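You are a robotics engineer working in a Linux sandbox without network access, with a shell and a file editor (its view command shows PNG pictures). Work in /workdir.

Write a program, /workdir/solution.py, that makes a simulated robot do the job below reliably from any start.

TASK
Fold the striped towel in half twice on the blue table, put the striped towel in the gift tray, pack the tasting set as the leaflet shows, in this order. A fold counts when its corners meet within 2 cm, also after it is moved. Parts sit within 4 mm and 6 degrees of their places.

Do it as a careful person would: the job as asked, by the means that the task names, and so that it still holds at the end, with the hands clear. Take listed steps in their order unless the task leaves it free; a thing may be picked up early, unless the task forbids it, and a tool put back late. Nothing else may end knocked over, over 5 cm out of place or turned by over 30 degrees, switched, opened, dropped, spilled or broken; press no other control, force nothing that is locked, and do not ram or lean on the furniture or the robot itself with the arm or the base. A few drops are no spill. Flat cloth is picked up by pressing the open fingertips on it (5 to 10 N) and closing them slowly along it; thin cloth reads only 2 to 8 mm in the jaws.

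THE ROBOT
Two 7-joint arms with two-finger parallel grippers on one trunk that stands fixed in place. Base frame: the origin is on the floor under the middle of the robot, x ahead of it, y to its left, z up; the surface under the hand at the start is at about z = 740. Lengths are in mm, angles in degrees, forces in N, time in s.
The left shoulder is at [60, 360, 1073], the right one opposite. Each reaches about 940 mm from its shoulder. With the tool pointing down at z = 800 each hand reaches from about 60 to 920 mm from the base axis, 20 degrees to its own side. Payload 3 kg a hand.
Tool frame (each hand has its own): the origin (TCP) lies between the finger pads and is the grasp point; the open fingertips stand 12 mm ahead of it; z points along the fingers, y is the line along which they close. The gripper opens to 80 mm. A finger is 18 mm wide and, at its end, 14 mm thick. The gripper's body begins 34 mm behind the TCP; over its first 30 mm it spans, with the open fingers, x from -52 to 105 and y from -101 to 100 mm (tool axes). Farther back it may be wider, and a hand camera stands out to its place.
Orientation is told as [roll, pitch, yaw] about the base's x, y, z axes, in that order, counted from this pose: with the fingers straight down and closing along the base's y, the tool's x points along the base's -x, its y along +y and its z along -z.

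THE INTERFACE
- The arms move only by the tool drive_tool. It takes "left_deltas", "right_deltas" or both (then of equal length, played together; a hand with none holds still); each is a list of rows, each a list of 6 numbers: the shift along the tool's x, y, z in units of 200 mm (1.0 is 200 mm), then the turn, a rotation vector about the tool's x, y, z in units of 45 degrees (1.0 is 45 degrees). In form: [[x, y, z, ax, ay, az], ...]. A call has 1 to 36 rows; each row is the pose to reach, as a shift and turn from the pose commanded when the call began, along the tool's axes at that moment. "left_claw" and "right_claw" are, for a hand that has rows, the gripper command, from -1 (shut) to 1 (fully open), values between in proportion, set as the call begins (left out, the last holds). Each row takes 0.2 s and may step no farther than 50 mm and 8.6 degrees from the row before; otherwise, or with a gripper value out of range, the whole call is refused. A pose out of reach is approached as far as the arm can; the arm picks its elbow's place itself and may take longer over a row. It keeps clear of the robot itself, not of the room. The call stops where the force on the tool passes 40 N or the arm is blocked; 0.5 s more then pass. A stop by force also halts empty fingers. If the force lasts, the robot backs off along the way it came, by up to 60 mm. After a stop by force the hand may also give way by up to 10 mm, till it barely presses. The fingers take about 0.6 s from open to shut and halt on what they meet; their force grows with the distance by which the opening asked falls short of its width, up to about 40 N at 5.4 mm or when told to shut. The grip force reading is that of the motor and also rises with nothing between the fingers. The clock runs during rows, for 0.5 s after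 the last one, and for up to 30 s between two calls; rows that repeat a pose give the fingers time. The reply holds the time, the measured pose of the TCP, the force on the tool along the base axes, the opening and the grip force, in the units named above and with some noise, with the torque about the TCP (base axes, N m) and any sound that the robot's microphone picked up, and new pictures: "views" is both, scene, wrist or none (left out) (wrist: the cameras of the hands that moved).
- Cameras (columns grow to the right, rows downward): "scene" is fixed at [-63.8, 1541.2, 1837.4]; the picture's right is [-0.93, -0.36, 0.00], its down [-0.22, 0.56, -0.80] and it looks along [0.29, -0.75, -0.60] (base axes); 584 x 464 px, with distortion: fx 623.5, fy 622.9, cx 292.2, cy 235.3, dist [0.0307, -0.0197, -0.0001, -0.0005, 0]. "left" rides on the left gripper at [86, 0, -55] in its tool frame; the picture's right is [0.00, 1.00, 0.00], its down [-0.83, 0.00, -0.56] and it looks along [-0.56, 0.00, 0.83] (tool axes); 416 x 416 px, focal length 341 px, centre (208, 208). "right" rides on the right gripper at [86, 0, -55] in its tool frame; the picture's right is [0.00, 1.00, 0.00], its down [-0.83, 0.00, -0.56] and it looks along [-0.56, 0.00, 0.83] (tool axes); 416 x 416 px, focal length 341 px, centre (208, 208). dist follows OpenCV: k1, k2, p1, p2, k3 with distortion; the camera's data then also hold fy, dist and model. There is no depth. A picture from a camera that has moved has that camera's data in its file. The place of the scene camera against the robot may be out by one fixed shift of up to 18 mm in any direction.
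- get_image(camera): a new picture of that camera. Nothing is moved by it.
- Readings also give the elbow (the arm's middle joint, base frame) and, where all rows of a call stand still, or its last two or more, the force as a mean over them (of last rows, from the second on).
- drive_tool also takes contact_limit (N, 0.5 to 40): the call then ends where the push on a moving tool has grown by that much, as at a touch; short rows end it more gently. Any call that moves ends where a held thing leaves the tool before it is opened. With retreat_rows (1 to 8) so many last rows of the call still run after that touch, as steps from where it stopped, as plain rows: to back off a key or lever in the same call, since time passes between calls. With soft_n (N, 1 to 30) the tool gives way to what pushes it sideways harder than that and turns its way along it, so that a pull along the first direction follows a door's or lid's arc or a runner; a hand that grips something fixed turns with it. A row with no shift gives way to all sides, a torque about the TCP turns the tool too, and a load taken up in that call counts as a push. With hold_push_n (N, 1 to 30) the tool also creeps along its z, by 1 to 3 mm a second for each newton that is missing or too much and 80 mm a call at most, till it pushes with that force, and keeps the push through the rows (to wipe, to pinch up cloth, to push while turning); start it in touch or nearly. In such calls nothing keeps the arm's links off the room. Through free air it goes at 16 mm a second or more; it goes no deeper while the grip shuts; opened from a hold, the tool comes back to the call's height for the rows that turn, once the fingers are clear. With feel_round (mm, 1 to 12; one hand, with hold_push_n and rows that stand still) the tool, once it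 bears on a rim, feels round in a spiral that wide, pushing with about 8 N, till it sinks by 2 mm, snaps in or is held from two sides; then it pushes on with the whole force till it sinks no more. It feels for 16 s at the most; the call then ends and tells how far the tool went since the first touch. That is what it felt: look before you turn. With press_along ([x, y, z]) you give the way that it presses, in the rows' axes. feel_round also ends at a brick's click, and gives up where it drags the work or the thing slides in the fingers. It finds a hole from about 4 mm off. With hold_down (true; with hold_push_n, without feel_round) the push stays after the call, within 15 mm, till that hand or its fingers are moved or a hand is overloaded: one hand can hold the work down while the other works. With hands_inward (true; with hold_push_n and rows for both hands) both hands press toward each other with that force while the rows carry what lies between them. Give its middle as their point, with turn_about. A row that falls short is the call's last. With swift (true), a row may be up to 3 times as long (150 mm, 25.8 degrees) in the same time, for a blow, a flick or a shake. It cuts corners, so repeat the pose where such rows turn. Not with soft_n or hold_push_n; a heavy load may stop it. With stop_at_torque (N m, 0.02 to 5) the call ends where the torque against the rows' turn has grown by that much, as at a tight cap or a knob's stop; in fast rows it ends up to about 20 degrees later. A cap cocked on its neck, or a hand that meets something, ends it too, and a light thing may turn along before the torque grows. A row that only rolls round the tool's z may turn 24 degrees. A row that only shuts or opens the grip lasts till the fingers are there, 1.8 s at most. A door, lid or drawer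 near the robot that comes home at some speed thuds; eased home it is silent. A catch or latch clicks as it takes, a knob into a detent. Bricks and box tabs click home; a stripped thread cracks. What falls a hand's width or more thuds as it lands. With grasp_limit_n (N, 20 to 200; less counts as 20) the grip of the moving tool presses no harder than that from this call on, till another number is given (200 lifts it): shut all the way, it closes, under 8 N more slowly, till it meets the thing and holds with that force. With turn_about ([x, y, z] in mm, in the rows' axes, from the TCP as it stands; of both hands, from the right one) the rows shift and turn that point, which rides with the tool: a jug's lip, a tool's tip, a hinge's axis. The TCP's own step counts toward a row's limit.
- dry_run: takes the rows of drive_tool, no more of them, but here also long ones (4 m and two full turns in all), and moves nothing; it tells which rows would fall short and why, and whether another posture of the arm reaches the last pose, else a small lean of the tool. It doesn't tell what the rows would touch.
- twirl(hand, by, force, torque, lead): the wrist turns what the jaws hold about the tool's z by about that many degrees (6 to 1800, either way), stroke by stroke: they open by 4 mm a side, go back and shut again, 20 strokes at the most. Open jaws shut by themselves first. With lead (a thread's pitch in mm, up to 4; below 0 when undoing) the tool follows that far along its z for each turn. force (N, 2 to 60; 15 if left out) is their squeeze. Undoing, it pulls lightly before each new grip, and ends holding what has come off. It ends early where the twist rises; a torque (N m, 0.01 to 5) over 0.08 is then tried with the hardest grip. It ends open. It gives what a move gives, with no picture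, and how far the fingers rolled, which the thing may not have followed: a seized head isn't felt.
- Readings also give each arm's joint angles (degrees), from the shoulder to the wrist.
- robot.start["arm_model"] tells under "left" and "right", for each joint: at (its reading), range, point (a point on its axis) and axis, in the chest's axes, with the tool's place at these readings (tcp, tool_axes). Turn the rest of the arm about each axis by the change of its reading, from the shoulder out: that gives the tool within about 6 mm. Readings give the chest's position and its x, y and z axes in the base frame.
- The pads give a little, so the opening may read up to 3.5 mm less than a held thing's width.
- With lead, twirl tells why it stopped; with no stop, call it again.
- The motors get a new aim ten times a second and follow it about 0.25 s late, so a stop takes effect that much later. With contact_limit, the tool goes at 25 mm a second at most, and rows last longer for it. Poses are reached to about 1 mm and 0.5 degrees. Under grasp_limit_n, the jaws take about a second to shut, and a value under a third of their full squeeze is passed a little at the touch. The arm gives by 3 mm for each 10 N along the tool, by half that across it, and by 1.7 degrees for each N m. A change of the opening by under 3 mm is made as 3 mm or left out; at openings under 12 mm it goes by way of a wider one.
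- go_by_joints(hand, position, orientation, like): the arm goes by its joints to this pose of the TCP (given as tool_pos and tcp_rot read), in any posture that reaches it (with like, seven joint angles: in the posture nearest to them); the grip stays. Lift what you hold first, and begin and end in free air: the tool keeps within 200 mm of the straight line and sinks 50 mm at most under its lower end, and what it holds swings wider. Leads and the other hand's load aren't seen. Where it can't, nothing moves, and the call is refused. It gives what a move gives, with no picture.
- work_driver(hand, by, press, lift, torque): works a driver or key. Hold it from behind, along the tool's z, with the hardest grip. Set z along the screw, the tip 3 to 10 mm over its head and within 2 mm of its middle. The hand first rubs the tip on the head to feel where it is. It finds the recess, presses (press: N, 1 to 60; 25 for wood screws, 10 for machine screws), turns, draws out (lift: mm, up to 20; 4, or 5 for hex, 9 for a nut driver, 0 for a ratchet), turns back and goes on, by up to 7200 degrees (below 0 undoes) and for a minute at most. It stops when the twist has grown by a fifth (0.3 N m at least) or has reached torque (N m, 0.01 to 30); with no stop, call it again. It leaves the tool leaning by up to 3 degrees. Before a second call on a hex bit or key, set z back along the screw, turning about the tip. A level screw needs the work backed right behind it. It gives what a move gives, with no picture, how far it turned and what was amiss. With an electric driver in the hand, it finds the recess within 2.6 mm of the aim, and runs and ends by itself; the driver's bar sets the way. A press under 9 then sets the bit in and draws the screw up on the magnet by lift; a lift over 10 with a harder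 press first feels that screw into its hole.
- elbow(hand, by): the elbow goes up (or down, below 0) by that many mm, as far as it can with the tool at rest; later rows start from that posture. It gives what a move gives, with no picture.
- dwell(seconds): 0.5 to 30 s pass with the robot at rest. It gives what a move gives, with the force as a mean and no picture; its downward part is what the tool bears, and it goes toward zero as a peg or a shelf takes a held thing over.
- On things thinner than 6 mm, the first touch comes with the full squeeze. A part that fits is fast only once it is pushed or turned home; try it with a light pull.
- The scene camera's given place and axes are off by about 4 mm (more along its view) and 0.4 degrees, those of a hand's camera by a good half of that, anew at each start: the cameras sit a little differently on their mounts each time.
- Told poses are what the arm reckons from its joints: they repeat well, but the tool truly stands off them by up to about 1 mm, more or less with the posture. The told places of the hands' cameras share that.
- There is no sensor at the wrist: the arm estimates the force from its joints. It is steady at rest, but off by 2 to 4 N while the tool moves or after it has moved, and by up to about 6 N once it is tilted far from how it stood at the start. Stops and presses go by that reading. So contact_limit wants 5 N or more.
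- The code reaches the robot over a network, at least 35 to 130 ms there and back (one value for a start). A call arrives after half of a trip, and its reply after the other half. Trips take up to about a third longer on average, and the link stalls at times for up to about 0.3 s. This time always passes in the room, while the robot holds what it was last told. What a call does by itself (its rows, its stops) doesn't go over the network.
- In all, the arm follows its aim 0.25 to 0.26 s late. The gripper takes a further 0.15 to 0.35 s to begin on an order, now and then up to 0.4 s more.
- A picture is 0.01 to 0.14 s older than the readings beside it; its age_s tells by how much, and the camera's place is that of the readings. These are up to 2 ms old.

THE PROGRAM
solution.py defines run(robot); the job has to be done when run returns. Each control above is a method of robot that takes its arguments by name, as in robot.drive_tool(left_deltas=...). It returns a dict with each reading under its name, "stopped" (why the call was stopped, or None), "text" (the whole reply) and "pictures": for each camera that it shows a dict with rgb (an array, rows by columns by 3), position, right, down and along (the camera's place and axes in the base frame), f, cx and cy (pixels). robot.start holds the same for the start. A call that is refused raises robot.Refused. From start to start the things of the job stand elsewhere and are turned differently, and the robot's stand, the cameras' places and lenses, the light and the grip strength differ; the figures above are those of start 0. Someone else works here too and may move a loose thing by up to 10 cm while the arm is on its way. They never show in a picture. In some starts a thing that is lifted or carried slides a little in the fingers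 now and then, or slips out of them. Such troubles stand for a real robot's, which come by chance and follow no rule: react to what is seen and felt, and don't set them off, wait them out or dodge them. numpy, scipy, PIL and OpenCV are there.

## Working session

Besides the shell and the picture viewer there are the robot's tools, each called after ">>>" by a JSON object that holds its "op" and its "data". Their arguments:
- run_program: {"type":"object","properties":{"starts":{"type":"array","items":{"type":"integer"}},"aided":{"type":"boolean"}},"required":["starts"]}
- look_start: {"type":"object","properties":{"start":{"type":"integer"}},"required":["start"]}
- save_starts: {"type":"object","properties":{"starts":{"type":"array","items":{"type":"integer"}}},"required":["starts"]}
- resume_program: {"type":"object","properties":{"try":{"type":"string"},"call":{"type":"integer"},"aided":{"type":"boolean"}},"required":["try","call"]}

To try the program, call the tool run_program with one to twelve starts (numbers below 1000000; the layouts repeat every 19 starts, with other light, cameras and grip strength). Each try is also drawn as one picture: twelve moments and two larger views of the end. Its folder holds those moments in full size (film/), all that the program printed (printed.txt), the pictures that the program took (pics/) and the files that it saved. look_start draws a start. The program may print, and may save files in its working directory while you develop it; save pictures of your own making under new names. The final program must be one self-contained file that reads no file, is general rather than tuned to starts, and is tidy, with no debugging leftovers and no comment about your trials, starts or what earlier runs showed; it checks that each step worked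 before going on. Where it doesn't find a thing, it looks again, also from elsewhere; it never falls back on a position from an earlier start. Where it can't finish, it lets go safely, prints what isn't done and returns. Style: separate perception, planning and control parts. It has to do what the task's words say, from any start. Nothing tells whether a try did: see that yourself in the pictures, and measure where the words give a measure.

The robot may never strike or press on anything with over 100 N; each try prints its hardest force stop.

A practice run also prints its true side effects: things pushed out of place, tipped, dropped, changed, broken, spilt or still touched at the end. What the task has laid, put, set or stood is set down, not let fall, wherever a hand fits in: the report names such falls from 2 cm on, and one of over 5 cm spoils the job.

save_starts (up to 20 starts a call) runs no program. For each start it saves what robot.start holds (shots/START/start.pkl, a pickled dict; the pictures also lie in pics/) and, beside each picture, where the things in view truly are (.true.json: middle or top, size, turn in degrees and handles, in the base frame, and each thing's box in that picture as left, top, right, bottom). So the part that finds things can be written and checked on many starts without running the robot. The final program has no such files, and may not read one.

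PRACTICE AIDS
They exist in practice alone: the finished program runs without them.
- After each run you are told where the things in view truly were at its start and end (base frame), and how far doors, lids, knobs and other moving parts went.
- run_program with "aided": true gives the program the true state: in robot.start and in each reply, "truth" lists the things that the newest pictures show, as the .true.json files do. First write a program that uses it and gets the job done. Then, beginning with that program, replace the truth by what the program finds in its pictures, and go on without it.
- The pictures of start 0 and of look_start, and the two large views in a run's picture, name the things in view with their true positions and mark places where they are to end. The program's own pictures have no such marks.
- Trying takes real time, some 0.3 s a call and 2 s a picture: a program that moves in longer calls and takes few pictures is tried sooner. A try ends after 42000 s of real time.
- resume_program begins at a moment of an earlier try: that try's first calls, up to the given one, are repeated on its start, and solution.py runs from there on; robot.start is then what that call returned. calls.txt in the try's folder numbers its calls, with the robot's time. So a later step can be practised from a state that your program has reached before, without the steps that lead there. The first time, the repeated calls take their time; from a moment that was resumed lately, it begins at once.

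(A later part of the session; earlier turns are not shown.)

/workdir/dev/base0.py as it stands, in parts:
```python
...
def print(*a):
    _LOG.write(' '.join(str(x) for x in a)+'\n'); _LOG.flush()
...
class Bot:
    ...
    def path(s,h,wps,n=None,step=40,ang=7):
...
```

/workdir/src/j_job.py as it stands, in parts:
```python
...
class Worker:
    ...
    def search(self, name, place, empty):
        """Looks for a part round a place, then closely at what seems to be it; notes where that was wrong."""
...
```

>>> {"op": "run_program", "data": {"starts": [654159,268853,778820,376951,834820,724985,989230,883388,776839,813793,661888,38004]}}

```text
start 654159: the program ran to its end; ended at 556 s after 281 calls; force stops 0; side effects: none; picture: runs/047_start654159/film.png
truly, at the start (base frame, mm): striped towel middle [477.0, 18.0, 741.0], its own corners [[335.0, 219.0, 741.0], [324.0, -175.0, 742.0], [620.0, -184.0, 741.0], [632.0, 211.0, 741.0]], 100% lying open; blue table top [640.0, 10.0, 740.0], turned -90.0 degrees; gift tray top [589.0, -349.0, 745.0], turned 161.0 degrees; gift tray middle [578.0, -381.0, 752.0], turned 161.0 degrees; tea caddy middle [467.0, 522.0, 772.0], turned -82.0 degrees; tea caddy middle [739.0, 451.0, 772.0], turned 6.0 degrees; tasting cup middle [534.0, 423.0, 765.0], turned 84.0 degrees; cup infuser middle [724.0, 305.0, 760.0], turned 120.0 degrees; cup lid middle [366.0, 265.0, 752.0], turned -17.0 degrees; caddy lid middle [410.0, 359.0, 749.0], turned -104.0 degrees; caddy lid middle [563.0, 264.0, 749.0], turned -72.0 degrees; leaflet middle [864.0, 36.0, 873.0], turned -93.0 degrees
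truly, at the end (base frame, mm): striped towel middle [595.0, -352.0, 749.0], its own corners [[494.0, -418.0, 749.0], [502.0, -419.0, 753.0], [496.0, -422.0, 746.0], [496.0, -422.0, 748.0]], 26% lying open; gift tray top [589.0, -349.0, 745.0], turned 161.0 degrees; gift tray middle [578.0, -381.0, 752.0], turned 161.0 degrees; tea caddy middle [600.0, -522.0, 777.0], turned 140.0 degrees; tea caddy middle [476.0, -479.0, 777.0], turned -103.0 degrees; tasting cup middle [537.0, -499.0, 770.0], turned -32.0 degrees; cup infuser middle [538.0, -500.0, 781.0], turned 23.0 degrees; cup lid middle [537.0, -499.0, 807.0], turned -132.0 degrees; caddy lid middle [600.0, -522.0, 803.0], turned 130.0 degrees; caddy lid middle [476.0, -479.0, 803.0], turned -167.0 degrees

start 268853: the program ran to its end; ended at 866 s after 403 calls; force stops 0; side effects: none; picture: runs/047_start268853/film.png
truly, at the start (base frame, mm): striped towel middle [510.0, -90.0, 741.0], its own corners [[361.0, 106.0, 741.0], [363.0, -288.0, 742.0], [660.0, -287.0, 741.0], [658.0, 108.0, 741.0]], 98% lying open; blue table top [640.0, -90.0, 740.0], turned -90.0 degrees; gift tray top [531.0, -505.0, 745.0], turned -107.0 degrees; gift tray middle [563.0, -515.0, 752.0], turned -107.0 degrees; tea caddy middle [681.0, 223.0, 772.0], turned 96.0 degrees; tea caddy middle [605.0, 367.0, 772.0], turned 143.0 degrees; tasting cup middle [552.0, 183.0, 765.0], turned 32.0 degrees; cup infuser middle [382.0, 297.0, 760.0], turned 85.0 degrees; cup lid middle [706.0, 382.0, 752.0], turned 126.0 degrees; caddy lid middle [506.0, 289.0, 749.0], turned -94.0 degrees; caddy lid middle [466.0, 153.0, 749.0], turned -107.0 degrees; samples carton middle [875.0, -530.0, 805.0],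 turned -93.0 degrees
truly, at the end (base frame, mm): striped towel middle [526.0, -508.0, 749.0], its own corners [[457.0, -408.0, 749.0], [455.0, -416.0, 752.0], [457.0, -410.0, 746.0], [458.0, -410.0, 748.0]], 26% lying open; gift tray top [531.0, -505.0, 745.0], turned -107.0 degrees; gift tray middle [564.0, -515.0, 752.0], turned -107.0 degrees; tea caddy middle [705.0, -490.0, 777.0], turned -142.0 degrees; tea caddy middle [665.0, -616.0, 777.0], turned 165.0 degrees; tasting cup middle [683.0, -552.0, 770.0], turned -143.0 degrees; cup infuser middle [683.0, -553.0, 781.0], turned -122.0 degrees; cup lid middle [683.0, -552.0, 807.0], turned 162.0 degrees; caddy lid middle [705.0, -490.0, 803.0], turned -162.0 degrees; caddy lid middle [665.0, -616.0, 803.0], turned -116.0 degrees
truly, parts that move: gummed tape dispenser feed button slides from 0 (shut) to 4 (open) mm: -0 at the start, -0 to -0 on the way, -0 at the end; gummed tape dispenser power switch turns from 0 (shut) to 70 (open) degrees: 70 at the start, 70 to 70 on the way, 70 at the end
Trying again: stopped in row 17 (right hand): the held thing left the tool.
Trying again: stopped in row 9 (right hand): the held thing left the tool.
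Trying again: the red caddy is not where it should be.

start 778820: the program ran to its end; ended at 1960 s after 755 calls; force stops 0; side effects: none; picture: runs/047_start778820/film.png
truly, at the start (base frame, mm): striped towel middle [593.0, 26.0, 741.0], its own corners [[461.0, 234.0, 741.0], [430.0, -159.0, 742.0], [726.0, -183.0, 741.0], [757.0, 211.0, 741.0]], 100% lying open; blue table top [690.0, 10.0, 740.0], turned -90.0 degrees; gift tray top [576.0, -384.0, 745.0], turned -63.0 degrees; gift tray middle [607.0, -369.0, 752.0], turned -63.0 degrees; tea caddy middle [883.0, 359.0, 772.0], turned 12.0 degrees; tea caddy middle [644.0, 496.0, 772.0], turned 168.0 degrees; tasting cup middle [769.0, 434.0, 765.0], turned 79.0 degrees; cup infuser middle [404.0, 291.0, 760.0], turned 53.0 degrees; cup lid middle [418.0, 462.0, 752.0], turned -25.0 degrees; caddy lid middle [620.0, 375.0, 749.0], turned -79.0 degrees; caddy lid middle [523.0, 284.0, 749.0], turned -108.0 degrees
truly, at the end (base frame, mm): striped towel middle [569.0, -392.0, 749.0], its own corners [[451.0, -374.0, 749.0], [454.0, -380.0, 752.0], [449.0, -377.0, 746.0], [449.0, -376.0, 748.0]], 26% lying open; gift tray top [571.0, -382.0, 745.0], turned -61.0 degrees; gift tray middle [601.0, -366.0, 752.0], turned -61.0 degrees; tea caddy middle [678.0, -248.0, 777.0], turned -169.0 degrees; tea caddy middle [742.0, -360.0, 777.0], turned 45.0 degrees; tasting cup middle [710.0, -304.0, 770.0], turned 16.0 degrees; cup infuser middle [404.0, 291.0, 760.0], turned 53.0 degrees; cup lid middle [418.0, 462.0, 752.0], turned -25.0 degrees; caddy lid middle [678.0, -248.0, 803.0], turned 134.0 degrees; caddy lid middle [582.0, -67.0, 749.0], turned 59.0 degrees
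Trying again: the cup does not go in.
Trying again: the cup is not where it should be.
Trying again: the cup does not go in.
Trying again: the cup is not where it should be.
Trying again: the cup is not in its seat.
Trying again: the cup is not where it should be.
Trying again: the red lid does not go in.
Trying again: the red lid is not where it should be.
Trying again: the red lid does not go in.
Trying again: the red lid is not where it should be.
Trying again: the red lid does not go in.
Trying again: the red lid is not where it should be.
Trying again: the red lid does not go in.
Trying again: the red lid is not where it should be.
Stopped: the red lid could not be handled. Not done: pack the tasting set, check the result.

start 376951: the program ran to its end; ended at 638 s after 291 calls; force stops 0; side effects: none; picture: runs/047_start376951/film.png
truly, at the start (base frame, mm): striped towel middle [593.0, 26.0, 741.0], its own corners [[461.0, 234.0, 741.0], [430.0, -159.0, 742.0], [726.0, -183.0, 741.0], [757.0, 211.0, 741.0]], 100% lying open; blue table top [690.0, 10.0, 740.0], turned -90.0 degrees; gift tray top [576.0, -384.0, 745.0], turned -63.0 degrees; gift tray middle [607.0, -369.0, 752.0], turned -63.0 degrees; tea caddy middle [883.0, 359.0, 772.0], turned 12.0 degrees; tea caddy middle [644.0, 496.0, 772.0], turned 168.0 degrees; tasting cup middle [769.0, 434.0, 765.0], turned 79.0 degrees; cup infuser middle [404.0, 291.0, 760.0], turned 53.0 degrees; cup lid middle [418.0, 462.0, 752.0], turned -25.0 degrees; caddy lid middle [620.0, 375.0, 749.0], turned -79.0 degrees; caddy lid middle [523.0, 284.0, 749.0], turned -108.0 degrees; leaflet middle [901.0, 35.0, 873.0], turned -89.0 degrees
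truly, at the end (base frame, mm): striped towel middle [575.0, -391.0, 749.0], its own corners [[455.0, -375.0, 749.0], [460.0, -383.0, 752.0], [456.0, -374.0, 746.0], [456.0, -374.0, 748.0]], 25% lying open; blue table top [690.0, 10.0, 740.0], turned -90.0 degrees; gift tray top [577.0, -378.0, 745.0], turned -61.0 degrees; gift tray middle [607.0, -362.0, 752.0], turned -61.0 degrees; tea caddy middle [687.0, -244.0, 777.0], turned -135.0 degrees; tea caddy middle [748.0, -361.0, 777.0], turned -140.0 degrees; tasting cup middle [717.0, -302.0, 770.0], turned -78.0 degrees; cup infuser middle [718.0, -302.0, 781.0], turned 72.0 degrees; cup lid middle [718.0, -301.0, 807.0], turned -33.0 degrees; caddy lid middle [687.0, -244.0, 803.0], turned -45.0 degrees; caddy lid middle [748.0, -361.0, 803.0], turned 147.0 degrees
truly, parts that move: gummed tape dispenser feed button slides from 0 (shut) to 4 (open) mm: -0 at the start, -0 to -0 on the way, -0 at the end; gummed tape dispenser power switch turns from 0 (shut) to 70 (open) degrees: 70 at the start, 70 to 70 on the way, 70 at the end

start 834820: the program ran to its end; ended at 669 s after 340 calls; force stops 0; side effects: none; picture: runs/047_start834820/film.png
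truly, at the start (base frame, mm): striped towel middle [528.0, -140.0, 741.0], its own corners [[369.0, 49.0, 741.0], [392.0, -345.0, 742.0], [688.0, -329.0, 741.0], [666.0, 65.0, 741.0]], 100% lying open; blue table top [690.0, -140.0, 740.0], turned -90.0 degrees; gift tray top [569.0, -503.0, 745.0], turned -114.0 degrees; gift tray middle [600.0, -517.0, 752.0], turned -114.0 degrees; tea caddy middle [598.0, 351.0, 772.0], turned -150.0 degrees; tea caddy middle [470.0, 386.0, 772.0], turned -53.0 degrees; tasting cup middle [759.0, 47.0, 765.0], turned 15.0 degrees; cup infuser middle [427.0, 136.0, 760.0], turned -53.0 degrees; cup lid middle [712.0, 153.0, 752.0], turned 21.0 degrees; caddy lid middle [399.0, 273.0, 749.0], turned -107.0 degrees; caddy lid middle [523.0, 136.0, 749.0], turned -77.0 degrees
truly, at the end (base frame, mm): striped towel middle [562.0, -502.0, 749.0], its own corners [[506.0, -395.0, 750.0], [504.0, -402.0, 752.0], [507.0, -397.0, 746.0], [507.0, -396.0, 748.0]], 26% lying open; blue table top [690.0, -140.0, 740.0], turned -90.0 degrees; gift tray top [569.0, -503.0, 745.0], turned -114.0 degrees; gift tray middle [600.0, -517.0, 752.0], turned -114.0 degrees; tea caddy middle [743.0, -507.0, 777.0], turned 177.0 degrees; tea caddy middle [688.0, -628.0, 777.0], turned -89.0 degrees; tasting cup middle [715.0, -569.0, 770.0], turned 26.0 degrees; cup infuser middle [715.0, -569.0, 781.0], turned -35.0 degrees; cup lid middle [717.0, -569.0, 807.0], turned 25.0 degrees; caddy lid middle [743.0, -507.0, 803.0], turned 178.0 degrees; caddy lid middle [688.0, -628.0, 803.0], turned -77.0 degrees; gummed tape dispenser power switch middle [688.0, 790.0, 900.0], turned to 70.0 degrees (shut 0.0, open 70.0)
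truly, parts that move: gummed tape dispenser power switch turns from 0 (shut) to 70 (open) degrees: 70 at the start, 70 to 70 on the way, 70 at the end
Trying again: the green caddy is not where it should be.

start 724985: the program ran to its end; ended at 631 s after 298 calls; force stops 0; side effects: none; picture: runs/047_start724985/film.png
truly, at the start (base frame, mm): striped towel middle [543.0, 77.0, 741.0], its own corners [[394.0, 273.0, 741.0], [397.0, -121.0, 742.0], [693.0, -120.0, 741.0], [691.0, 275.0, 741.0]], 98% lying open; blue table top [690.0, 60.0, 740.0], turned -90.0 degrees; gift tray top [589.0, -309.0, 745.0], turned 82.0 degrees; gift tray middle [555.0, -304.0, 752.0], turned 82.0 degrees; tea caddy middle [617.0, 554.0, 772.0], turned 28.0 degrees; tea caddy middle [761.0, 227.0, 772.0], turned 46.0 degrees; tasting cup middle [635.0, 384.0, 765.0], turned 33.0 degrees; cup infuser middle [739.0, 389.0, 760.0], turned -13.0 degrees; cup lid middle [530.0, 530.0, 752.0], turned -148.0 degrees; caddy lid middle [540.0, 430.0, 749.0], turned -70.0 degrees; caddy lid middle [517.0, 330.0, 749.0], turned -98.0 degrees; leaflet middle [921.0, 45.0, 873.0], turned -89.0 degrees; samples carton middle [925.0, -380.0, 805.0], turned -93.0 degrees
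truly, at the end (base frame, mm): striped towel middle [589.0, -304.0, 749.0], its own corners [[509.0, -214.0, 749.0], [509.0, -221.0, 752.0], [509.0, -215.0, 746.0], [509.0, -214.0, 748.0]], 26% lying open; blue table top [690.0, 60.0, 740.0], turned -90.0 degrees; gift tray top [589.0, -309.0, 745.0], turned 82.0 degrees; gift tray middle [556.0, -304.0, 752.0], turned 82.0 degrees; tea caddy middle [423.0, -354.0, 777.0], turned 19.0 degrees; tea caddy middle [441.0, -222.0, 777.0], turned -41.0 degrees; tasting cup middle [430.0, -287.0, 770.0], turned 26.0 degrees; cup infuser middle [431.0, -286.0, 781.0], turned -20.0 degrees; cup lid middle [431.0, -285.0, 807.0], turned -180.0 degrees; caddy lid middle [423.0, -354.0, 803.0], turned -85.0 degrees; caddy lid middle [441.0, -222.0, 803.0], turned -171.0 degrees
truly, parts that move: gummed tape dispenser feed button slides from 0 (shut) to 4 (open) mm: -0 at the start, -0 to -0 on the way, -0 at the end; gummed tape dispenser power switch turns from 0 (shut) to 70 (open) degrees: 70 at the start, 70 to 70 on the way, 70 at the end
Trying again: the green caddy is not where it should be.
Trying again: stopped in row 8 (right hand): the held thing left the tool.

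start 989230: the program ran to its end; ended at 543 s after 276 calls; force stops 0; side effects: none; picture: runs/047_start989230/film.png
truly, at the start (base frame, mm): striped towel middle [460.0, -40.0, 741.0], its own corners [[311.0, 156.0, 741.0], [313.0, -238.0, 742.0], [610.0, -237.0, 741.0], [608.0, 158.0, 741.0]], 98% lying open; blue table top [590.0, -40.0, 740.0], turned -90.0 degrees; gift tray top [490.0, -385.0, 745.0], turned -178.0 degrees; gift tray middle [491.0, -419.0, 752.0], turned -178.0 degrees; tea caddy middle [663.0, 363.0, 772.0], turned -68.0 degrees; tea caddy middle [398.0, 208.0, 772.0], turned 71.0 degrees; tasting cup middle [591.0, 279.0, 765.0], turned -10.0 degrees; cup infuser middle [688.0, 262.0, 760.0], turned -128.0 degrees; cup lid middle [495.0, 336.0, 752.0], turned 47.0 degrees; caddy lid middle [405.0, 312.0, 749.0], turned -95.0 degrees; caddy lid middle [493.0, 228.0, 749.0], turned -83.0 degrees; leaflet middle [740.0, -49.0, 873.0], turned -96.0 degrees; samples carton middle [825.0, -480.0, 805.0], turned -93.0 degrees
truly, at the end (base frame, mm): striped towel middle [489.0, -380.0, 749.0], its own corners [[561.0, -283.0, 750.0], [545.0, -285.0, 753.0], [561.0, -281.0, 746.0], [560.0, -280.0, 748.0]], 26% lying open; blue table top [590.0, -40.0, 740.0], turned -90.0 degrees; gift tray top [491.0, -385.0, 745.0], turned -178.0 degrees; gift tray middle [492.0, -419.0, 752.0], turned -178.0 degrees; tea caddy middle [562.0, -544.0, 777.0], turned -164.0 degrees; tea caddy middle [430.0, -547.0, 777.0], turned -12.0 degrees; tasting cup middle [495.0, -545.0, 770.0], turned -100.0 degrees; cup infuser middle [495.0, -546.0, 781.0], turned 153.0 degrees; cup lid middle [495.0, -546.0, 807.0], turned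 -51.0 degrees; caddy lid middle [562.0, -544.0, 803.0], turned 163.0 degrees; caddy lid middle [430.0, -547.0, 803.0], turned -160.0 degrees; gummed tape dispenser feed button middle [589.0, 805.0, 885.0], slid to -0.0 (shut 0.0, open 4.0)
truly, parts that move: gummed tape dispenser feed button slides from 0 (shut) to 4 (open) mm: -0 at the start, -0 to -0 on the way, -0 at the end

start 883388: the program ran to its end; ended at 550 s after 270 calls; force stops 0; side effects: none; picture: runs/047_start883388/film.png
truly, at the start (base frame, mm): striped towel middle [543.0, 77.0, 741.0], its own corners [[394.0, 273.0, 741.0], [397.0, -121.0, 742.0], [693.0, -119.0, 741.0], [690.0, 275.0, 741.0]], 98% lying open; blue table top [690.0, 60.0, 740.0], turned -90.0 degrees; gift tray top [589.0, -308.0, 745.0], turned 82.0 degrees; gift tray middle [555.0, -304.0, 752.0], turned 82.0 degrees; tea caddy middle [617.0, 555.0, 772.0], turned 28.0 degrees; tea caddy middle [761.0, 228.0, 772.0], turned 46.0 degrees; tasting cup middle [635.0, 384.0, 765.0], turned 33.0 degrees; cup infuser middle [739.0, 389.0, 760.0], turned -13.0 degrees; cup lid middle [530.0, 530.0, 752.0], turned -148.0 degrees; caddy lid middle [540.0, 430.0, 749.0], turned -70.0 degrees; caddy lid middle [517.0, 330.0, 749.0], turned -98.0 degrees; samples carton middle [925.0, -380.0, 805.0], turned -93.0 degrees
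truly, at the end (base frame, mm): striped towel middle [590.0, -308.0, 753.0], its own corners [[520.0, -211.0, 749.0], [522.0, -217.0, 753.0], [521.0, -215.0, 746.0], [522.0, -214.0, 748.0]], 22% lying open; blue table top [690.0, 60.0, 740.0], turned -90.0 degrees; gift tray top [589.0, -309.0, 745.0], turned 82.0 degrees; gift tray middle [556.0, -304.0, 752.0], turned 82.0 degrees; tea caddy middle [424.0, -353.0, 777.0], turned 5.0 degrees; tea caddy middle [440.0, -221.0, 777.0], turned -42.0 degrees; tasting cup middle [431.0, -287.0, 770.0], turned 27.0 degrees; cup infuser middle [432.0, -287.0, 781.0], turned -20.0 degrees; cup lid middle [433.0, -286.0, 807.0], turned 180.0 degrees; caddy lid middle [424.0, -353.0, 803.0], turned -89.0 degrees; caddy lid middle [440.0, -221.0, 803.0], turned -171.0 degrees
truly, parts that move: gummed tape dispenser feed button slides from 0 (shut) to 4 (open) mm: -0 at the start, -0 to -0 on the way, -0 at the end

start 776839: the program ran to its end; ended at 557 s after 295 calls; force stops 0; side effects: none; picture: runs/047_start776839/film.png
truly, at the start (base frame, mm): striped towel middle [474.0, 38.0, 741.0], its own corners [[324.0, 233.0, 741.0], [329.0, -161.0, 742.0], [625.0, -158.0, 741.0], [620.0, 237.0, 741.0]], 100% lying open; blue table top [590.0, 10.0, 740.0], turned -90.0 degrees; gift tray top [464.0, -413.0, 745.0], turned 13.0 degrees; gift tray middle [456.0, -379.0, 752.0], turned 13.0 degrees; tea caddy middle [704.0, 325.0, 772.0], turned 44.0 degrees; tea caddy middle [341.0, 479.0, 772.0], turned 10.0 degrees; tasting cup middle [553.0, 326.0, 765.0], turned -46.0 degrees; cup infuser middle [634.0, 477.0, 760.0], turned -109.0 degrees; cup lid middle [517.0, 471.0, 752.0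], turned 14.0 degrees; caddy lid middle [438.0, 369.0, 749.0], turned -83.0 degrees; caddy lid middle [405.0, 253.0, 749.0], turned -80.0 degrees; leaflet middle [773.0, -5.0, 873.0], turned -89.0 degrees; samples carton middle [825.0, -430.0, 805.0], turned -93.0 degrees
truly, at the end (base frame, mm): striped towel middle [465.0, -416.0, 749.0], its own corners [[527.0, -312.0, 749.0], [520.0, -314.0, 752.0], [524.0, -311.0, 746.0], [525.0, -312.0, 747.0]], 25% lying open; blue table top [590.0, 10.0, 740.0], turned -90.0 degrees; gift tray top [464.0, -413.0, 745.0], turned 13.0 degrees; gift tray middle [457.0, -379.0, 752.0], turned 13.0 degrees; tea caddy middle [365.0, -272.0, 777.0], turned -21.0 degrees; tea caddy middle [494.0, -240.0, 777.0], turned -118.0 degrees; tasting cup middle [429.0, -256.0, 770.0], turned -119.0 degrees; cup infuser middle [429.0, -256.0, 781.0], turned 159.0 degrees; cup lid middle [430.0, -256.0, 807.0], turned -76.0 degrees; caddy lid middle [365.0, -272.0, 803.0], turned -176.0 degrees; caddy lid middle [494.0, -240.0, 803.0], turned -151.0 degrees

start 813793: the program ran to its end; ended at 636 s after 315 calls; force stops 0; side effects: none; picture: runs/047_start813793/film.png
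truly, at the start (base frame, mm): striped towel middle [505.0, -68.0, 741.0], its own corners [[346.0, 121.0, 741.0], [368.0, -273.0, 742.0], [664.0, -257.0, 741.0], [643.0, 136.0, 744.0]], 100% lying open; blue table top [690.0, -90.0, 740.0], turned -90.0 degrees; gift tray top [621.0, -470.0, 745.0], turned 68.0 degrees; gift tray middle [590.0, -457.0, 752.0], turned 68.0 degrees; tea caddy middle [648.0, 158.0, 772.0], turned -125.0 degrees; tea caddy middle [740.0, 321.0, 772.0], turned 109.0 degrees; tasting cup middle [838.0, 192.0, 765.0], turned 115.0 degrees; cup infuser middle [656.0, 290.0, 760.0], turned -70.0 degrees; cup lid middle [568.0, 438.0, 752.0], turned -112.0 degrees; caddy lid middle [508.0, 283.0, 749.0], turned -110.0 degrees; caddy lid middle [521.0, 174.0, 749.0], turned -105.0 degrees; leaflet middle [905.0, -94.0, 873.0], turned -90.0 degrees
truly, at the end (base frame, mm): striped towel middle [623.0, -470.0, 749.0], its own corners [[574.0, -358.0, 749.0], [567.0, -371.0, 753.0], [571.0, -362.0, 746.0], [572.0, -366.0, 748.0]], 26% lying open; gift tray top [622.0, -470.0, 745.0], turned 68.0 degrees; gift tray middle [590.0, -457.0, 752.0], turned 68.0 degrees; tea caddy middle [450.0, -471.0, 777.0], turned -127.0 degrees; tea caddy middle [499.0, -348.0, 777.0], turned 90.0 degrees; tasting cup middle [475.0, -410.0, 770.0], turned 128.0 degrees; cup infuser middle [475.0, -410.0, 781.0], turned -87.0 degrees; cup lid middle [475.0, -410.0, 807.0], turned -147.0 degrees; caddy lid middle [450.0, -471.0, 803.0], turned -130.0 degrees; caddy lid middle [499.0, -348.0, 803.0], turned -105.0 degrees

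start 661888: the program ran to its end; ended at 673 s after 328 calls; force stops 0; side effects: none; picture: runs/047_start661888/film.png
truly, at the start (base frame, mm): striped towel middle [505.0, -68.0, 741.0], its own corners [[346.0, 121.0, 741.0], [368.0, -273.0, 742.0], [664.0, -257.0, 741.0], [643.0, 136.0, 744.0]], 100% lying open; blue table top [690.0, -90.0, 740.0], turned -90.0 degrees; gift tray top [621.0, -470.0, 745.0], turned 68.0 degrees; gift tray middle [590.0, -457.0, 752.0], turned 68.0 degrees; tea caddy middle [648.0, 158.0, 772.0], turned -125.0 degrees; tea caddy middle [740.0, 321.0, 772.0], turned 109.0 degrees; tasting cup middle [838.0, 192.0, 765.0], turned 115.0 degrees; cup infuser middle [656.0, 290.0, 760.0], turned -70.0 degrees; cup lid middle [568.0, 438.0, 752.0], turned -112.0 degrees; caddy lid middle [508.0, 283.0, 749.0], turned -110.0 degrees; caddy lid middle [521.0, 174.0, 749.0], turned -105.0 degrees; leaflet middle [905.0, -94.0, 873.0], turned -90.0 degrees
truly, at the end (base frame, mm): striped towel middle [623.0, -471.0, 749.0], its own corners [[576.0, -359.0, 749.0], [570.0, -370.0, 752.0], [572.0, -363.0, 746.0], [572.0, -365.0, 748.0]], 26% lying open; blue table top [690.0, -90.0, 740.0], turned -90.0 degrees; gift tray top [623.0, -471.0, 745.0], turned 68.0 degrees; gift tray middle [592.0, -458.0, 752.0], turned 68.0 degrees; tea caddy middle [451.0, -471.0, 777.0], turned -126.0 degrees; tea caddy middle [500.0, -350.0, 777.0], turned 112.0 degrees; tasting cup middle [476.0, -410.0, 770.0], turned 127.0 degrees; cup infuser middle [476.0, -410.0, 781.0], turned -86.0 degrees; cup lid middle [478.0, -410.0, 807.0], turned -159.0 degrees; caddy lid middle [451.0, -471.0, 803.0], turned -131.0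 degrees; caddy lid middle [500.0, -350.0, 803.0], turned -110.0 degrees
Trying again: the cup lid is not where it should be.

start 38004: the program ran to its end; ended at 649 s after 329 calls; force stops 0; side effects: none; picture: runs/047_start38004/film.png
truly, at the start (base frame, mm): striped towel middle [505.0, -68.0, 741.0], its own corners [[346.0, 121.0, 741.0], [368.0, -273.0, 742.0], [664.0, -257.0, 741.0], [643.0, 135.0, 744.0]], 100% lying open; blue table top [690.0, -90.0, 740.0], turned -90.0 degrees; gift tray top [621.0, -470.0, 745.0], turned 68.0 degrees; gift tray middle [590.0, -457.0, 752.0], turned 68.0 degrees; tea caddy middle [648.0, 157.0, 772.0], turned -125.0 degrees; tea caddy middle [741.0, 320.0, 772.0], turned 109.0 degrees; tasting cup middle [838.0, 192.0, 765.0], turned 115.0 degrees; cup infuser middle [656.0, 290.0, 760.0], turned -70.0 degrees; cup lid middle [568.0, 437.0, 752.0], turned -112.0 degrees; caddy lid middle [508.0, 283.0, 749.0], turned -110.0 degrees; caddy lid middle [522.0, 174.0, 749.0], turned -105.0 degrees; leaflet middle [905.0, -95.0, 873.0], turned -90.0 degrees
truly, at the end (base frame, mm): striped towel middle [623.0, -470.0, 749.0], its own corners [[568.0, -360.0, 749.0], [562.0, -374.0, 752.0], [569.0, -364.0, 746.0], [567.0, -368.0, 748.0]], 26% lying open; blue table top [690.0, -90.0, 740.0], turned -90.0 degrees; gift tray top [622.0, -470.0, 745.0], turned 68.0 degrees; gift tray middle [590.0, -457.0, 752.0], turned 68.0 degrees; tea caddy middle [450.0, -470.0, 777.0], turned -164.0 degrees; tea caddy middle [500.0, -348.0, 777.0], turned 90.0 degrees; tasting cup middle [475.0, -409.0, 770.0], turned 127.0 degrees; cup infuser middle [475.0, -409.0, 781.0], turned -86.0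 degrees; cup lid middle [476.0, -408.0, 807.0], turned -144.0 degrees; caddy lid middle [450.0, -470.0, 803.0], turned -129.0 degrees; caddy lid middle [500.0, -348.0, 803.0], turned -108.0 degrees; gummed tape dispenser feed button middle [689.0, 755.0, 885.0], slid to -0.0 (shut 0.0, open 4.0)
truly, parts that move: gummed tape dispenser feed button slides from 0 (shut) to 4 (open) mm: -0 at the start, -0 to -0 on the way, -0 at the end
Trying again: the green caddy is not where it should be.
```

```bash
cd /workdir; ls runs/047_start778820/pics | grep png | tr '\n' ' ' | sed 's/.png//g; s/_right/r/g; s/_left/l/g'; cat > dev/pics.py <<'E'
import glob,cv2,numpy as np,json,sys,os
d,lo,hi,cols,size=sys.argv[1],*map(int,sys.argv[2:6]); ims=[]
for f in sorted(glob.glob('/workdir/runs/'+d+'/pics/*.png')):
    n=os.path.basename(f)[:-4]
    if lo<=int(n.split('_')[0])<=hi and 'scene' not in n:
        im=cv2.imread(f)[::-1,::-1].copy(); im=np.uint8(np.clip(im*(100/im.mean()),0,255))
        cv2.putText(im,n,(5,408),0,.8,(0,255,255),2); ims.append(cv2.resize(im,(size,size),interpolation=cv2.INTER_AREA))
while len(ims)%cols: ims.append(np.zeros_like(ims[0]))
cv2.imwrite('/workdir/tmp/a.png',np.vstack([np.hstack(ims[i:i+cols]) for i in range(0,len(ims),cols)])); print(len(ims))
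E
python3 dev/pics.py 047_start778820 150 290 7 270
```

```text
000l 000r 000_scene 002l 002r 005l 005r 008l 008r 011l 011r 033l 033r 042l 042r 056l 056r 063l 063r 083r 086l 088l 094l 103r 105r 111r 119r 121l 123l 129l 136r 139r 144r 152r 154l 157l 162l 169r 171r 177r 184r 186r 188r 190r 193r 195r 197r 199r 202r 205r 212r 217r 219r 224r 226r 228r 233r 235r 247r 249r 252r 254r 256r 262r 264r 277r 281r 283r 285r 291r 293r 295r 297r 299r 301r 304r 306r 308r 310r 312r 314r 317r 327r 333r 335r 338r 340r 342r 344r 346r 351r 353r 356r 358r 365r 369r 371r 374r 376r 380r 384r 389r 391r 393r 395r 399r 404r 406r 419r 424r 426r 428r 430r 437r 439r 451r 455r 458r 460r 465r 472r 474l 476l 481l 488r 490r 495r 507r 509l 511l 516l 523r 525r 530r 532r 534r 536r 538r 540r 542r 544r 546r 549r 551r 553r 556r 565r 569r 571r 574r 576r 578r 582r 584r 593r 595r 597r 600r 602r 604r 606r 611r 613r 615r 617r 619r 621r 623r 625r 627r 630r 632r 634r 637r 646r 650r 652r 654r 658r 661r 663r 665r 670r 672r 674r 676r 678r 680r 682r 684r 686r 688r 691r 693r 696r 705r 709r 711r 713r 715r 717r 719r 722r 734r 736r 738r 740r 742r 747r 749r 754r 757r 759r 761r 763r 765r 767r 769r 771r 773r 775r 777r 780r 789r 796r 798r 800r 802r 804r 806r 808r 42
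```

View /workdir/tmp/a.png

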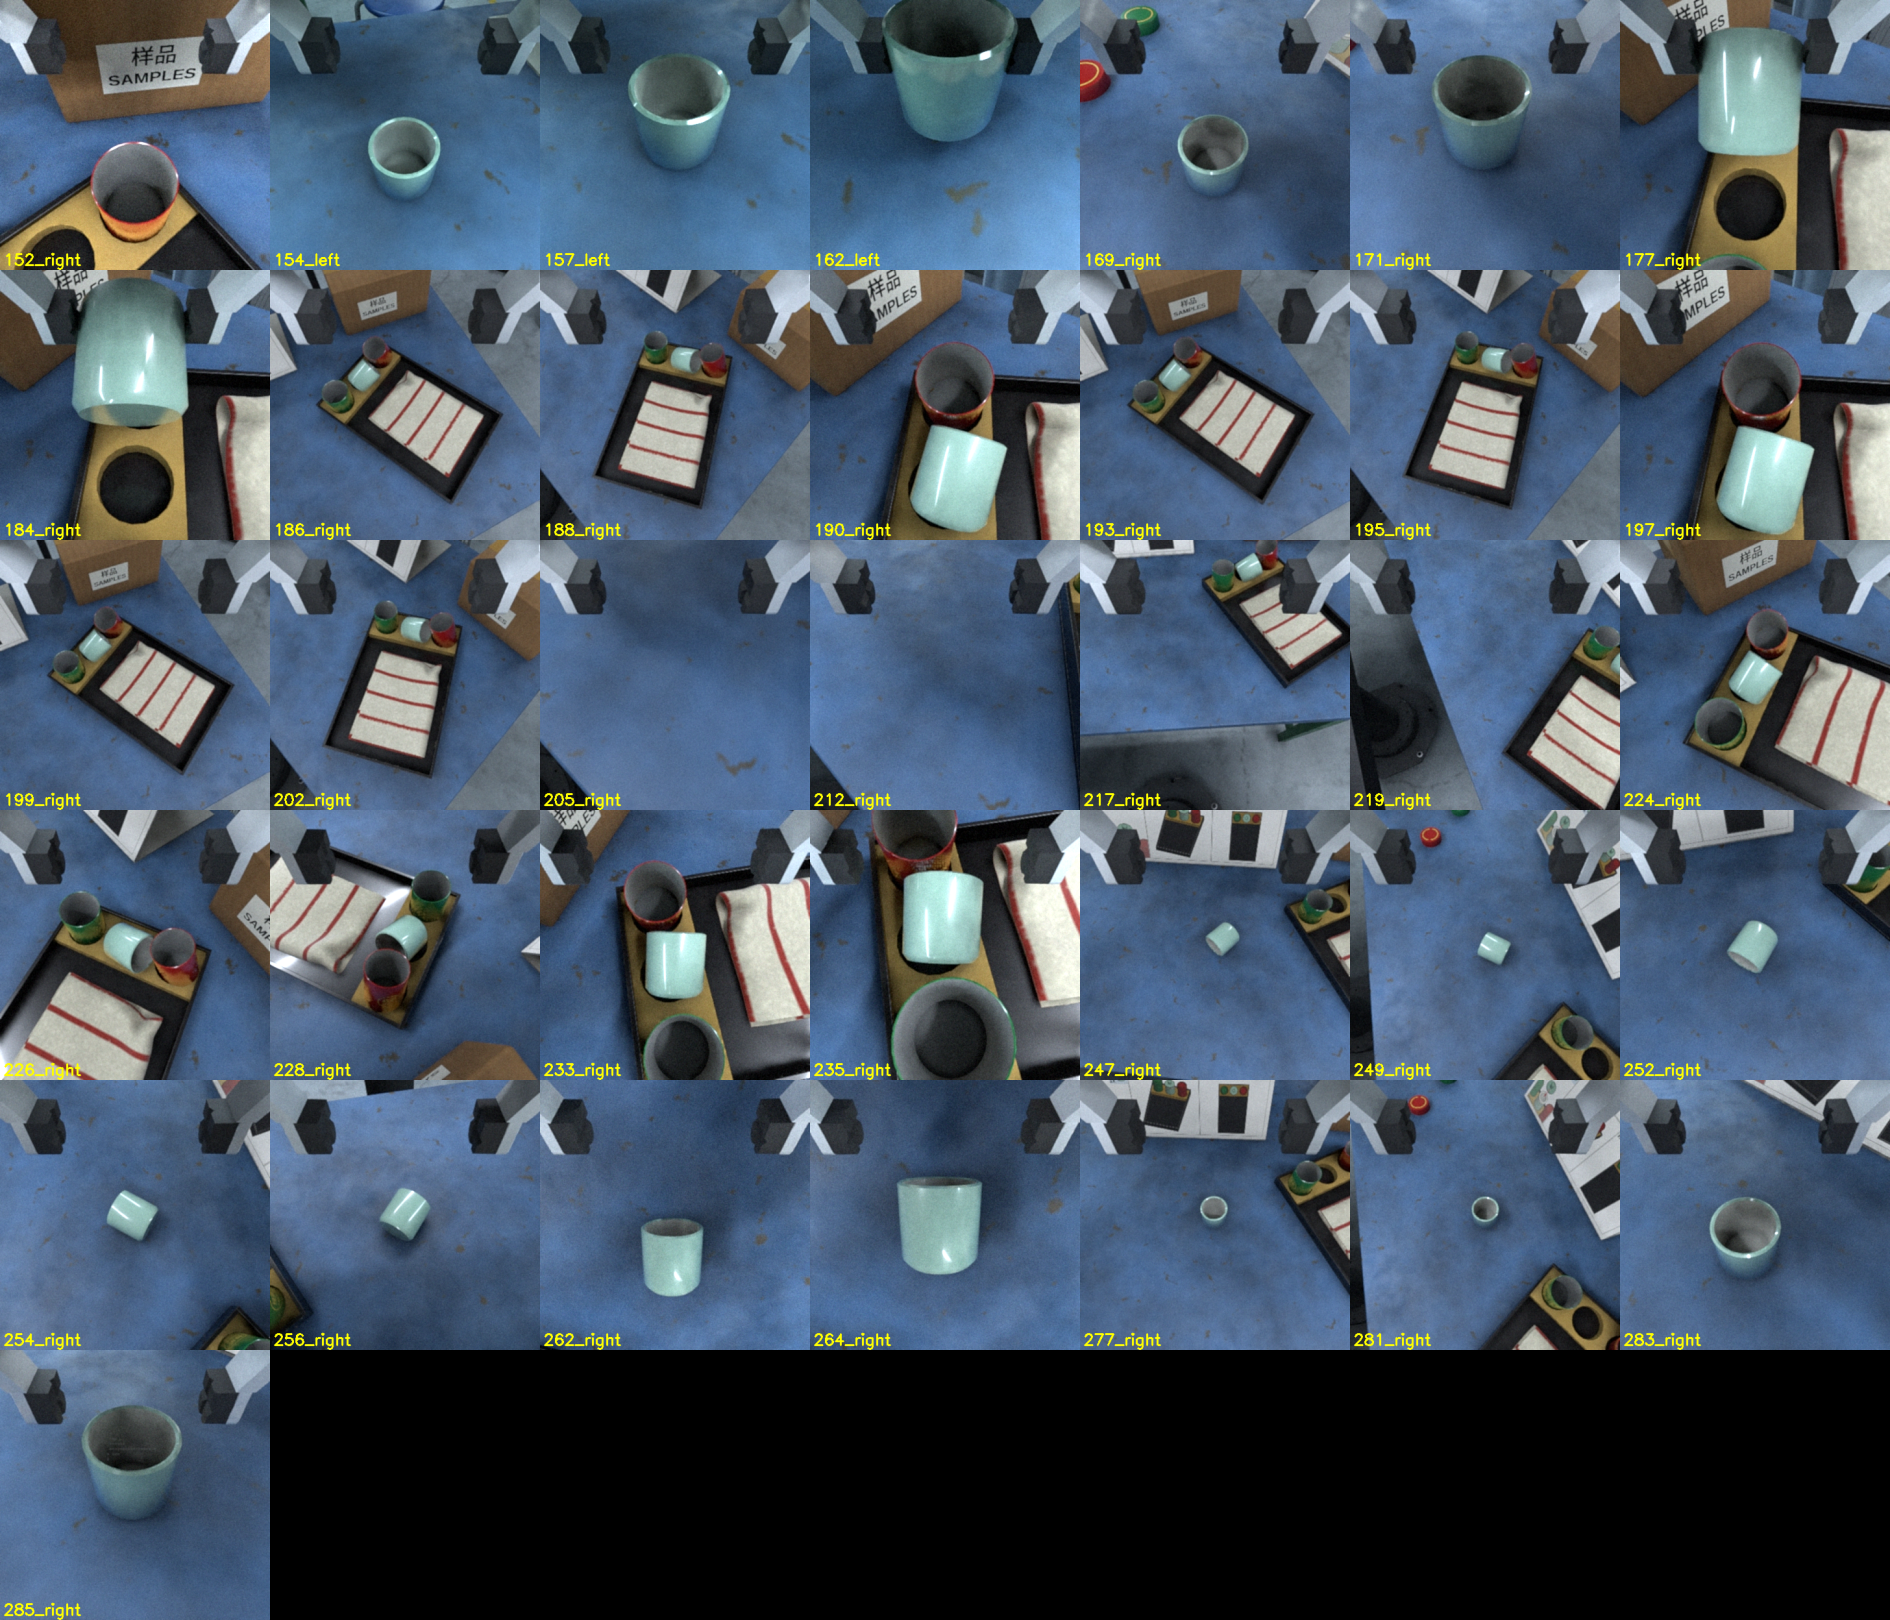

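```bash
cd /workdir; python3 - <<'E'
import glob,cv2,numpy as np,json
ims=[]
for n in '291 293 297 304 306 365 369 384 399 404 437 451 465 472 495 507 523 525 530 532 534 536 593 595 606 611 665 670'.split():
    f=glob.glob('runs/047_start778820/pics/'+n+'_*.png')[0]
    im=cv2.imread(f)[::-1,::-1].copy(); im=np.uint8(np.clip(im*(100/im.mean()),0,255))
    cv2.putText(im,n,(5,408),0,.8,(0,255,255),2); ims.append(cv2.resize(im,(270,270),interpolation=cv2.INTER_AREA))
cv2.imwrite('/workdir/tmp/a.png',np.vstack([np.hstack(ims[i:i+7]) for i in range(0,len(ims),7)]))
E
```

```text
(no output)
```

View /workdir/tmp/a.png

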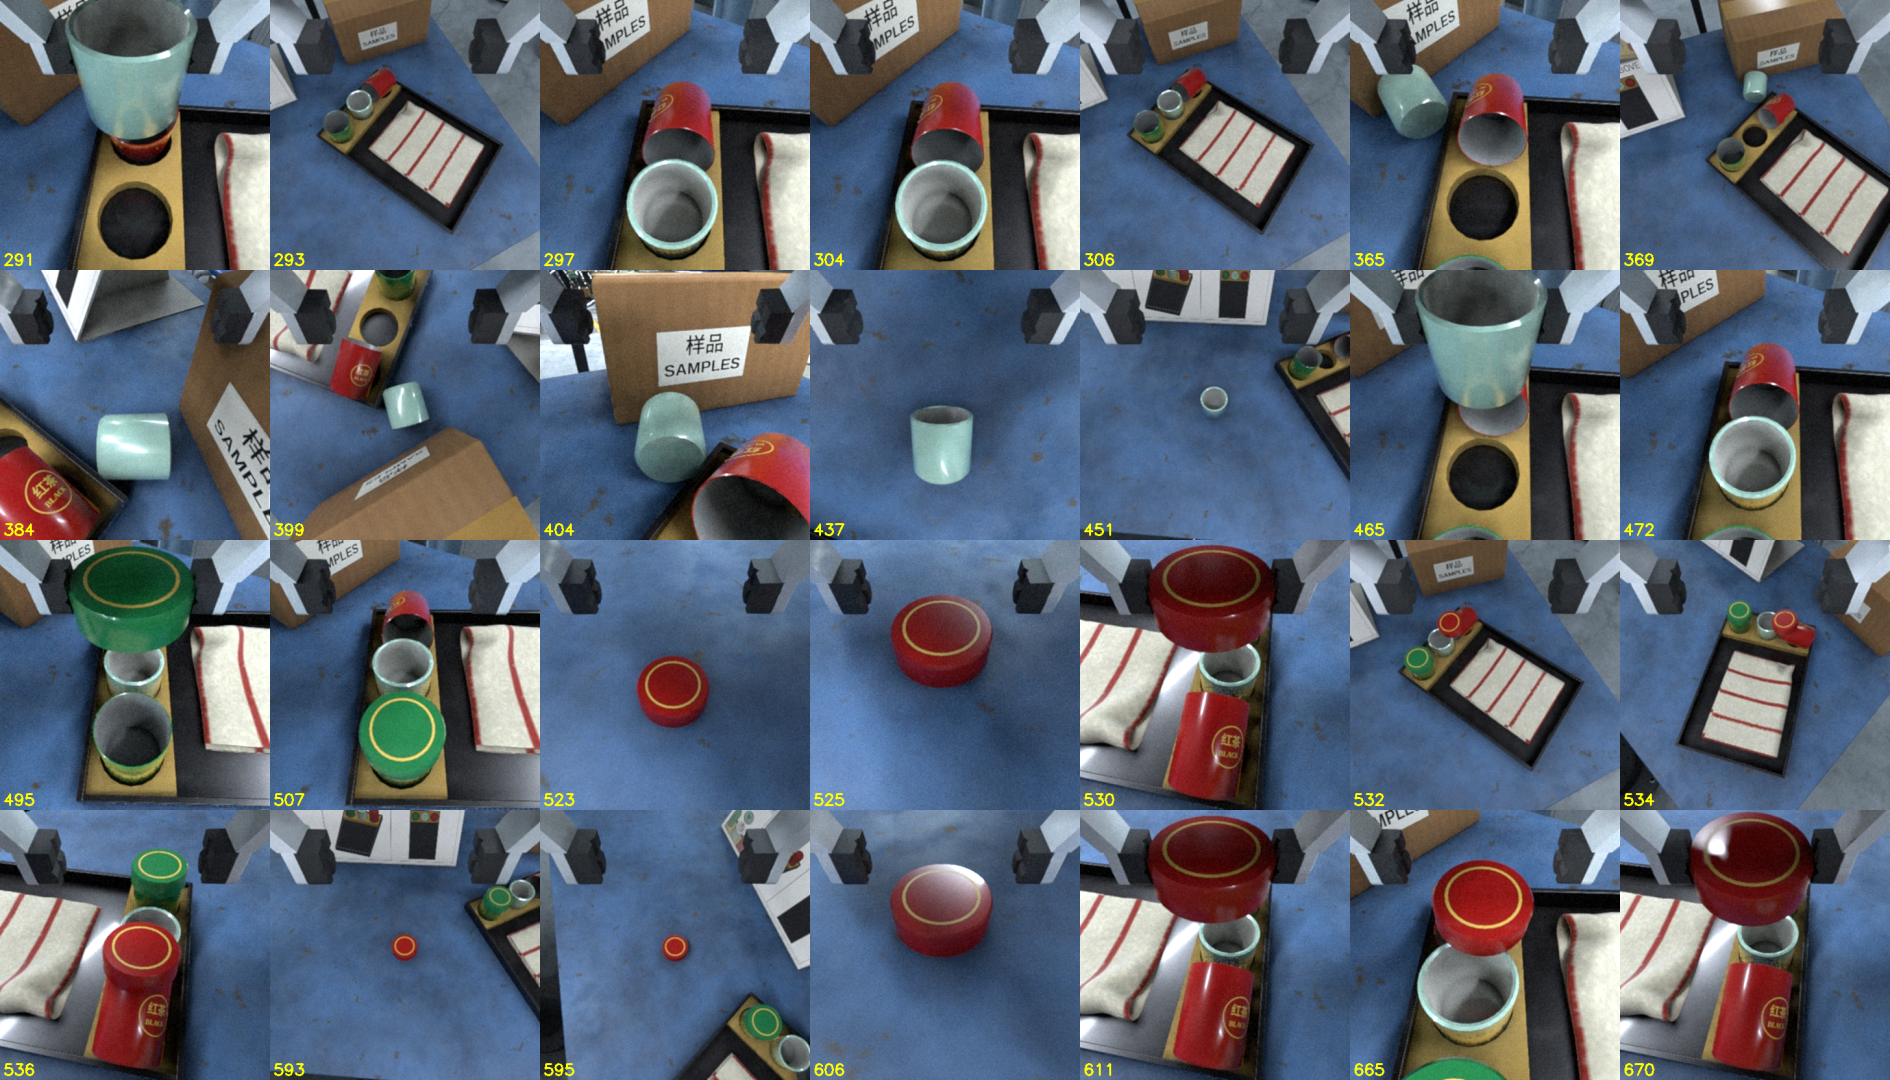

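```bash
cd /workdir; python3 - <<'E'
import glob,cv2,numpy as np,json,os
ims=[]
for s in (883388,989230):
    F=[f for f in sorted(glob.glob(f'runs/047_start{s}/pics/*.png')) if 'scene' not in f]
    print(s,[os.path.basename(f)[:5] for f in F[:26]])
    k=[i for i,f in enumerate(F) if i>8 and 'left' in f and 'right' in F[i+1] and f[-13:-9]==F[i+1][-14:-10]][-1]
    for f in F[k-2:k+3]+F[-1:]:
        im=cv2.imread(f)[::-1,::-1].copy(); im=np.uint8(np.clip(im*(100/im.mean()),0,255))
        cv2.putText(im,str(s)+' '+os.path.basename(f)[:5],(5,408),0,.8,(0,255,255),2); ims.append(cv2.resize(im,(310,310),interpolation=cv2.INTER_AREA))
cv2.imwrite('/workdir/tmp/a.png',np.vstack([np.hstack(ims[i:i+6]) for i in range(0,len(ims),6)]))
E
grep -h measure_held runs/04[0-4]_*/log.txt | python3 -c "
import sys,re,collections,numpy as np
D=collections.defaultdict(list)
for l in sys.stdin:
    m=re.search(r'measure_held ([a-z ]+) \[.*tilt ([\d.]+) sc ([\d.]+) moved (\[.*?\]).*tilt (\d+)',l)
    if m:
        D[m[1]].append(float(m[3]))
        if float(m[2])>8 or int(m[5])>8: print(m[1],m[2],m[3],m[4],'true tilt',m[5])
for k,v in D.items(): print(k,len(v),np.percentile(v,[0,2,10,50,90]).round(2))
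"
```

```text
883388 ['000_l', '000_r', '002_l', '002_r', '005_l', '005_r', '007_l', '007_r', '011_l', '013_l', '019_l', '026_l', '026_r', '048_l', '048_r', '057_l', '057_r', '070_l', '070_r', '077_l', '077_r', '096_r', '098_l', '100_l', '106_l', '113_r']
989230 ['000_l', '000_r', '002_l', '002_r', '005_l', '005_r', '007_l', '007_r', '011_l', '011_r', '032_l', '032_r', '041_l', '041_r', '054_l', '054_r', '062_l', '062_r', '077_r', '080_l', '082_l', '088_l', '096_r', '098_r', '104_r', '112_r']
red lid 0.2 0.04 [-0.2, -0.5, -0.2] true tilt 71
red lid 0.3 0.05 [-0.0, -0.5, 0.0] true tilt 71
red lid 0.2 0.04 [-0.1, -0.3, -0.0] true tilt 71
red lid 12.1 0.00 [0.1, 0.1, 0.1] true tilt 0
green caddy 20.6 0.94 [0.7, -0.3, 0.3] true tilt 20
green caddy 61 [0.7  0.71 0.75 0.87 0.97]
red caddy 53 [0.72 0.73 0.87 0.97 1.  ]
cup 51 [0.46 0.46 0.55 0.77 0.86]
red lid 54 [0.   0.04 0.75 0.94 0.99]
infuser 34 [0.68 0.75 0.8  0.86 0.93]
green lid 40 [0.62 0.62 0.81 0.94 0.99]
cup lid 30 [0.41 0.42 0.53 0.72 0.84]
```

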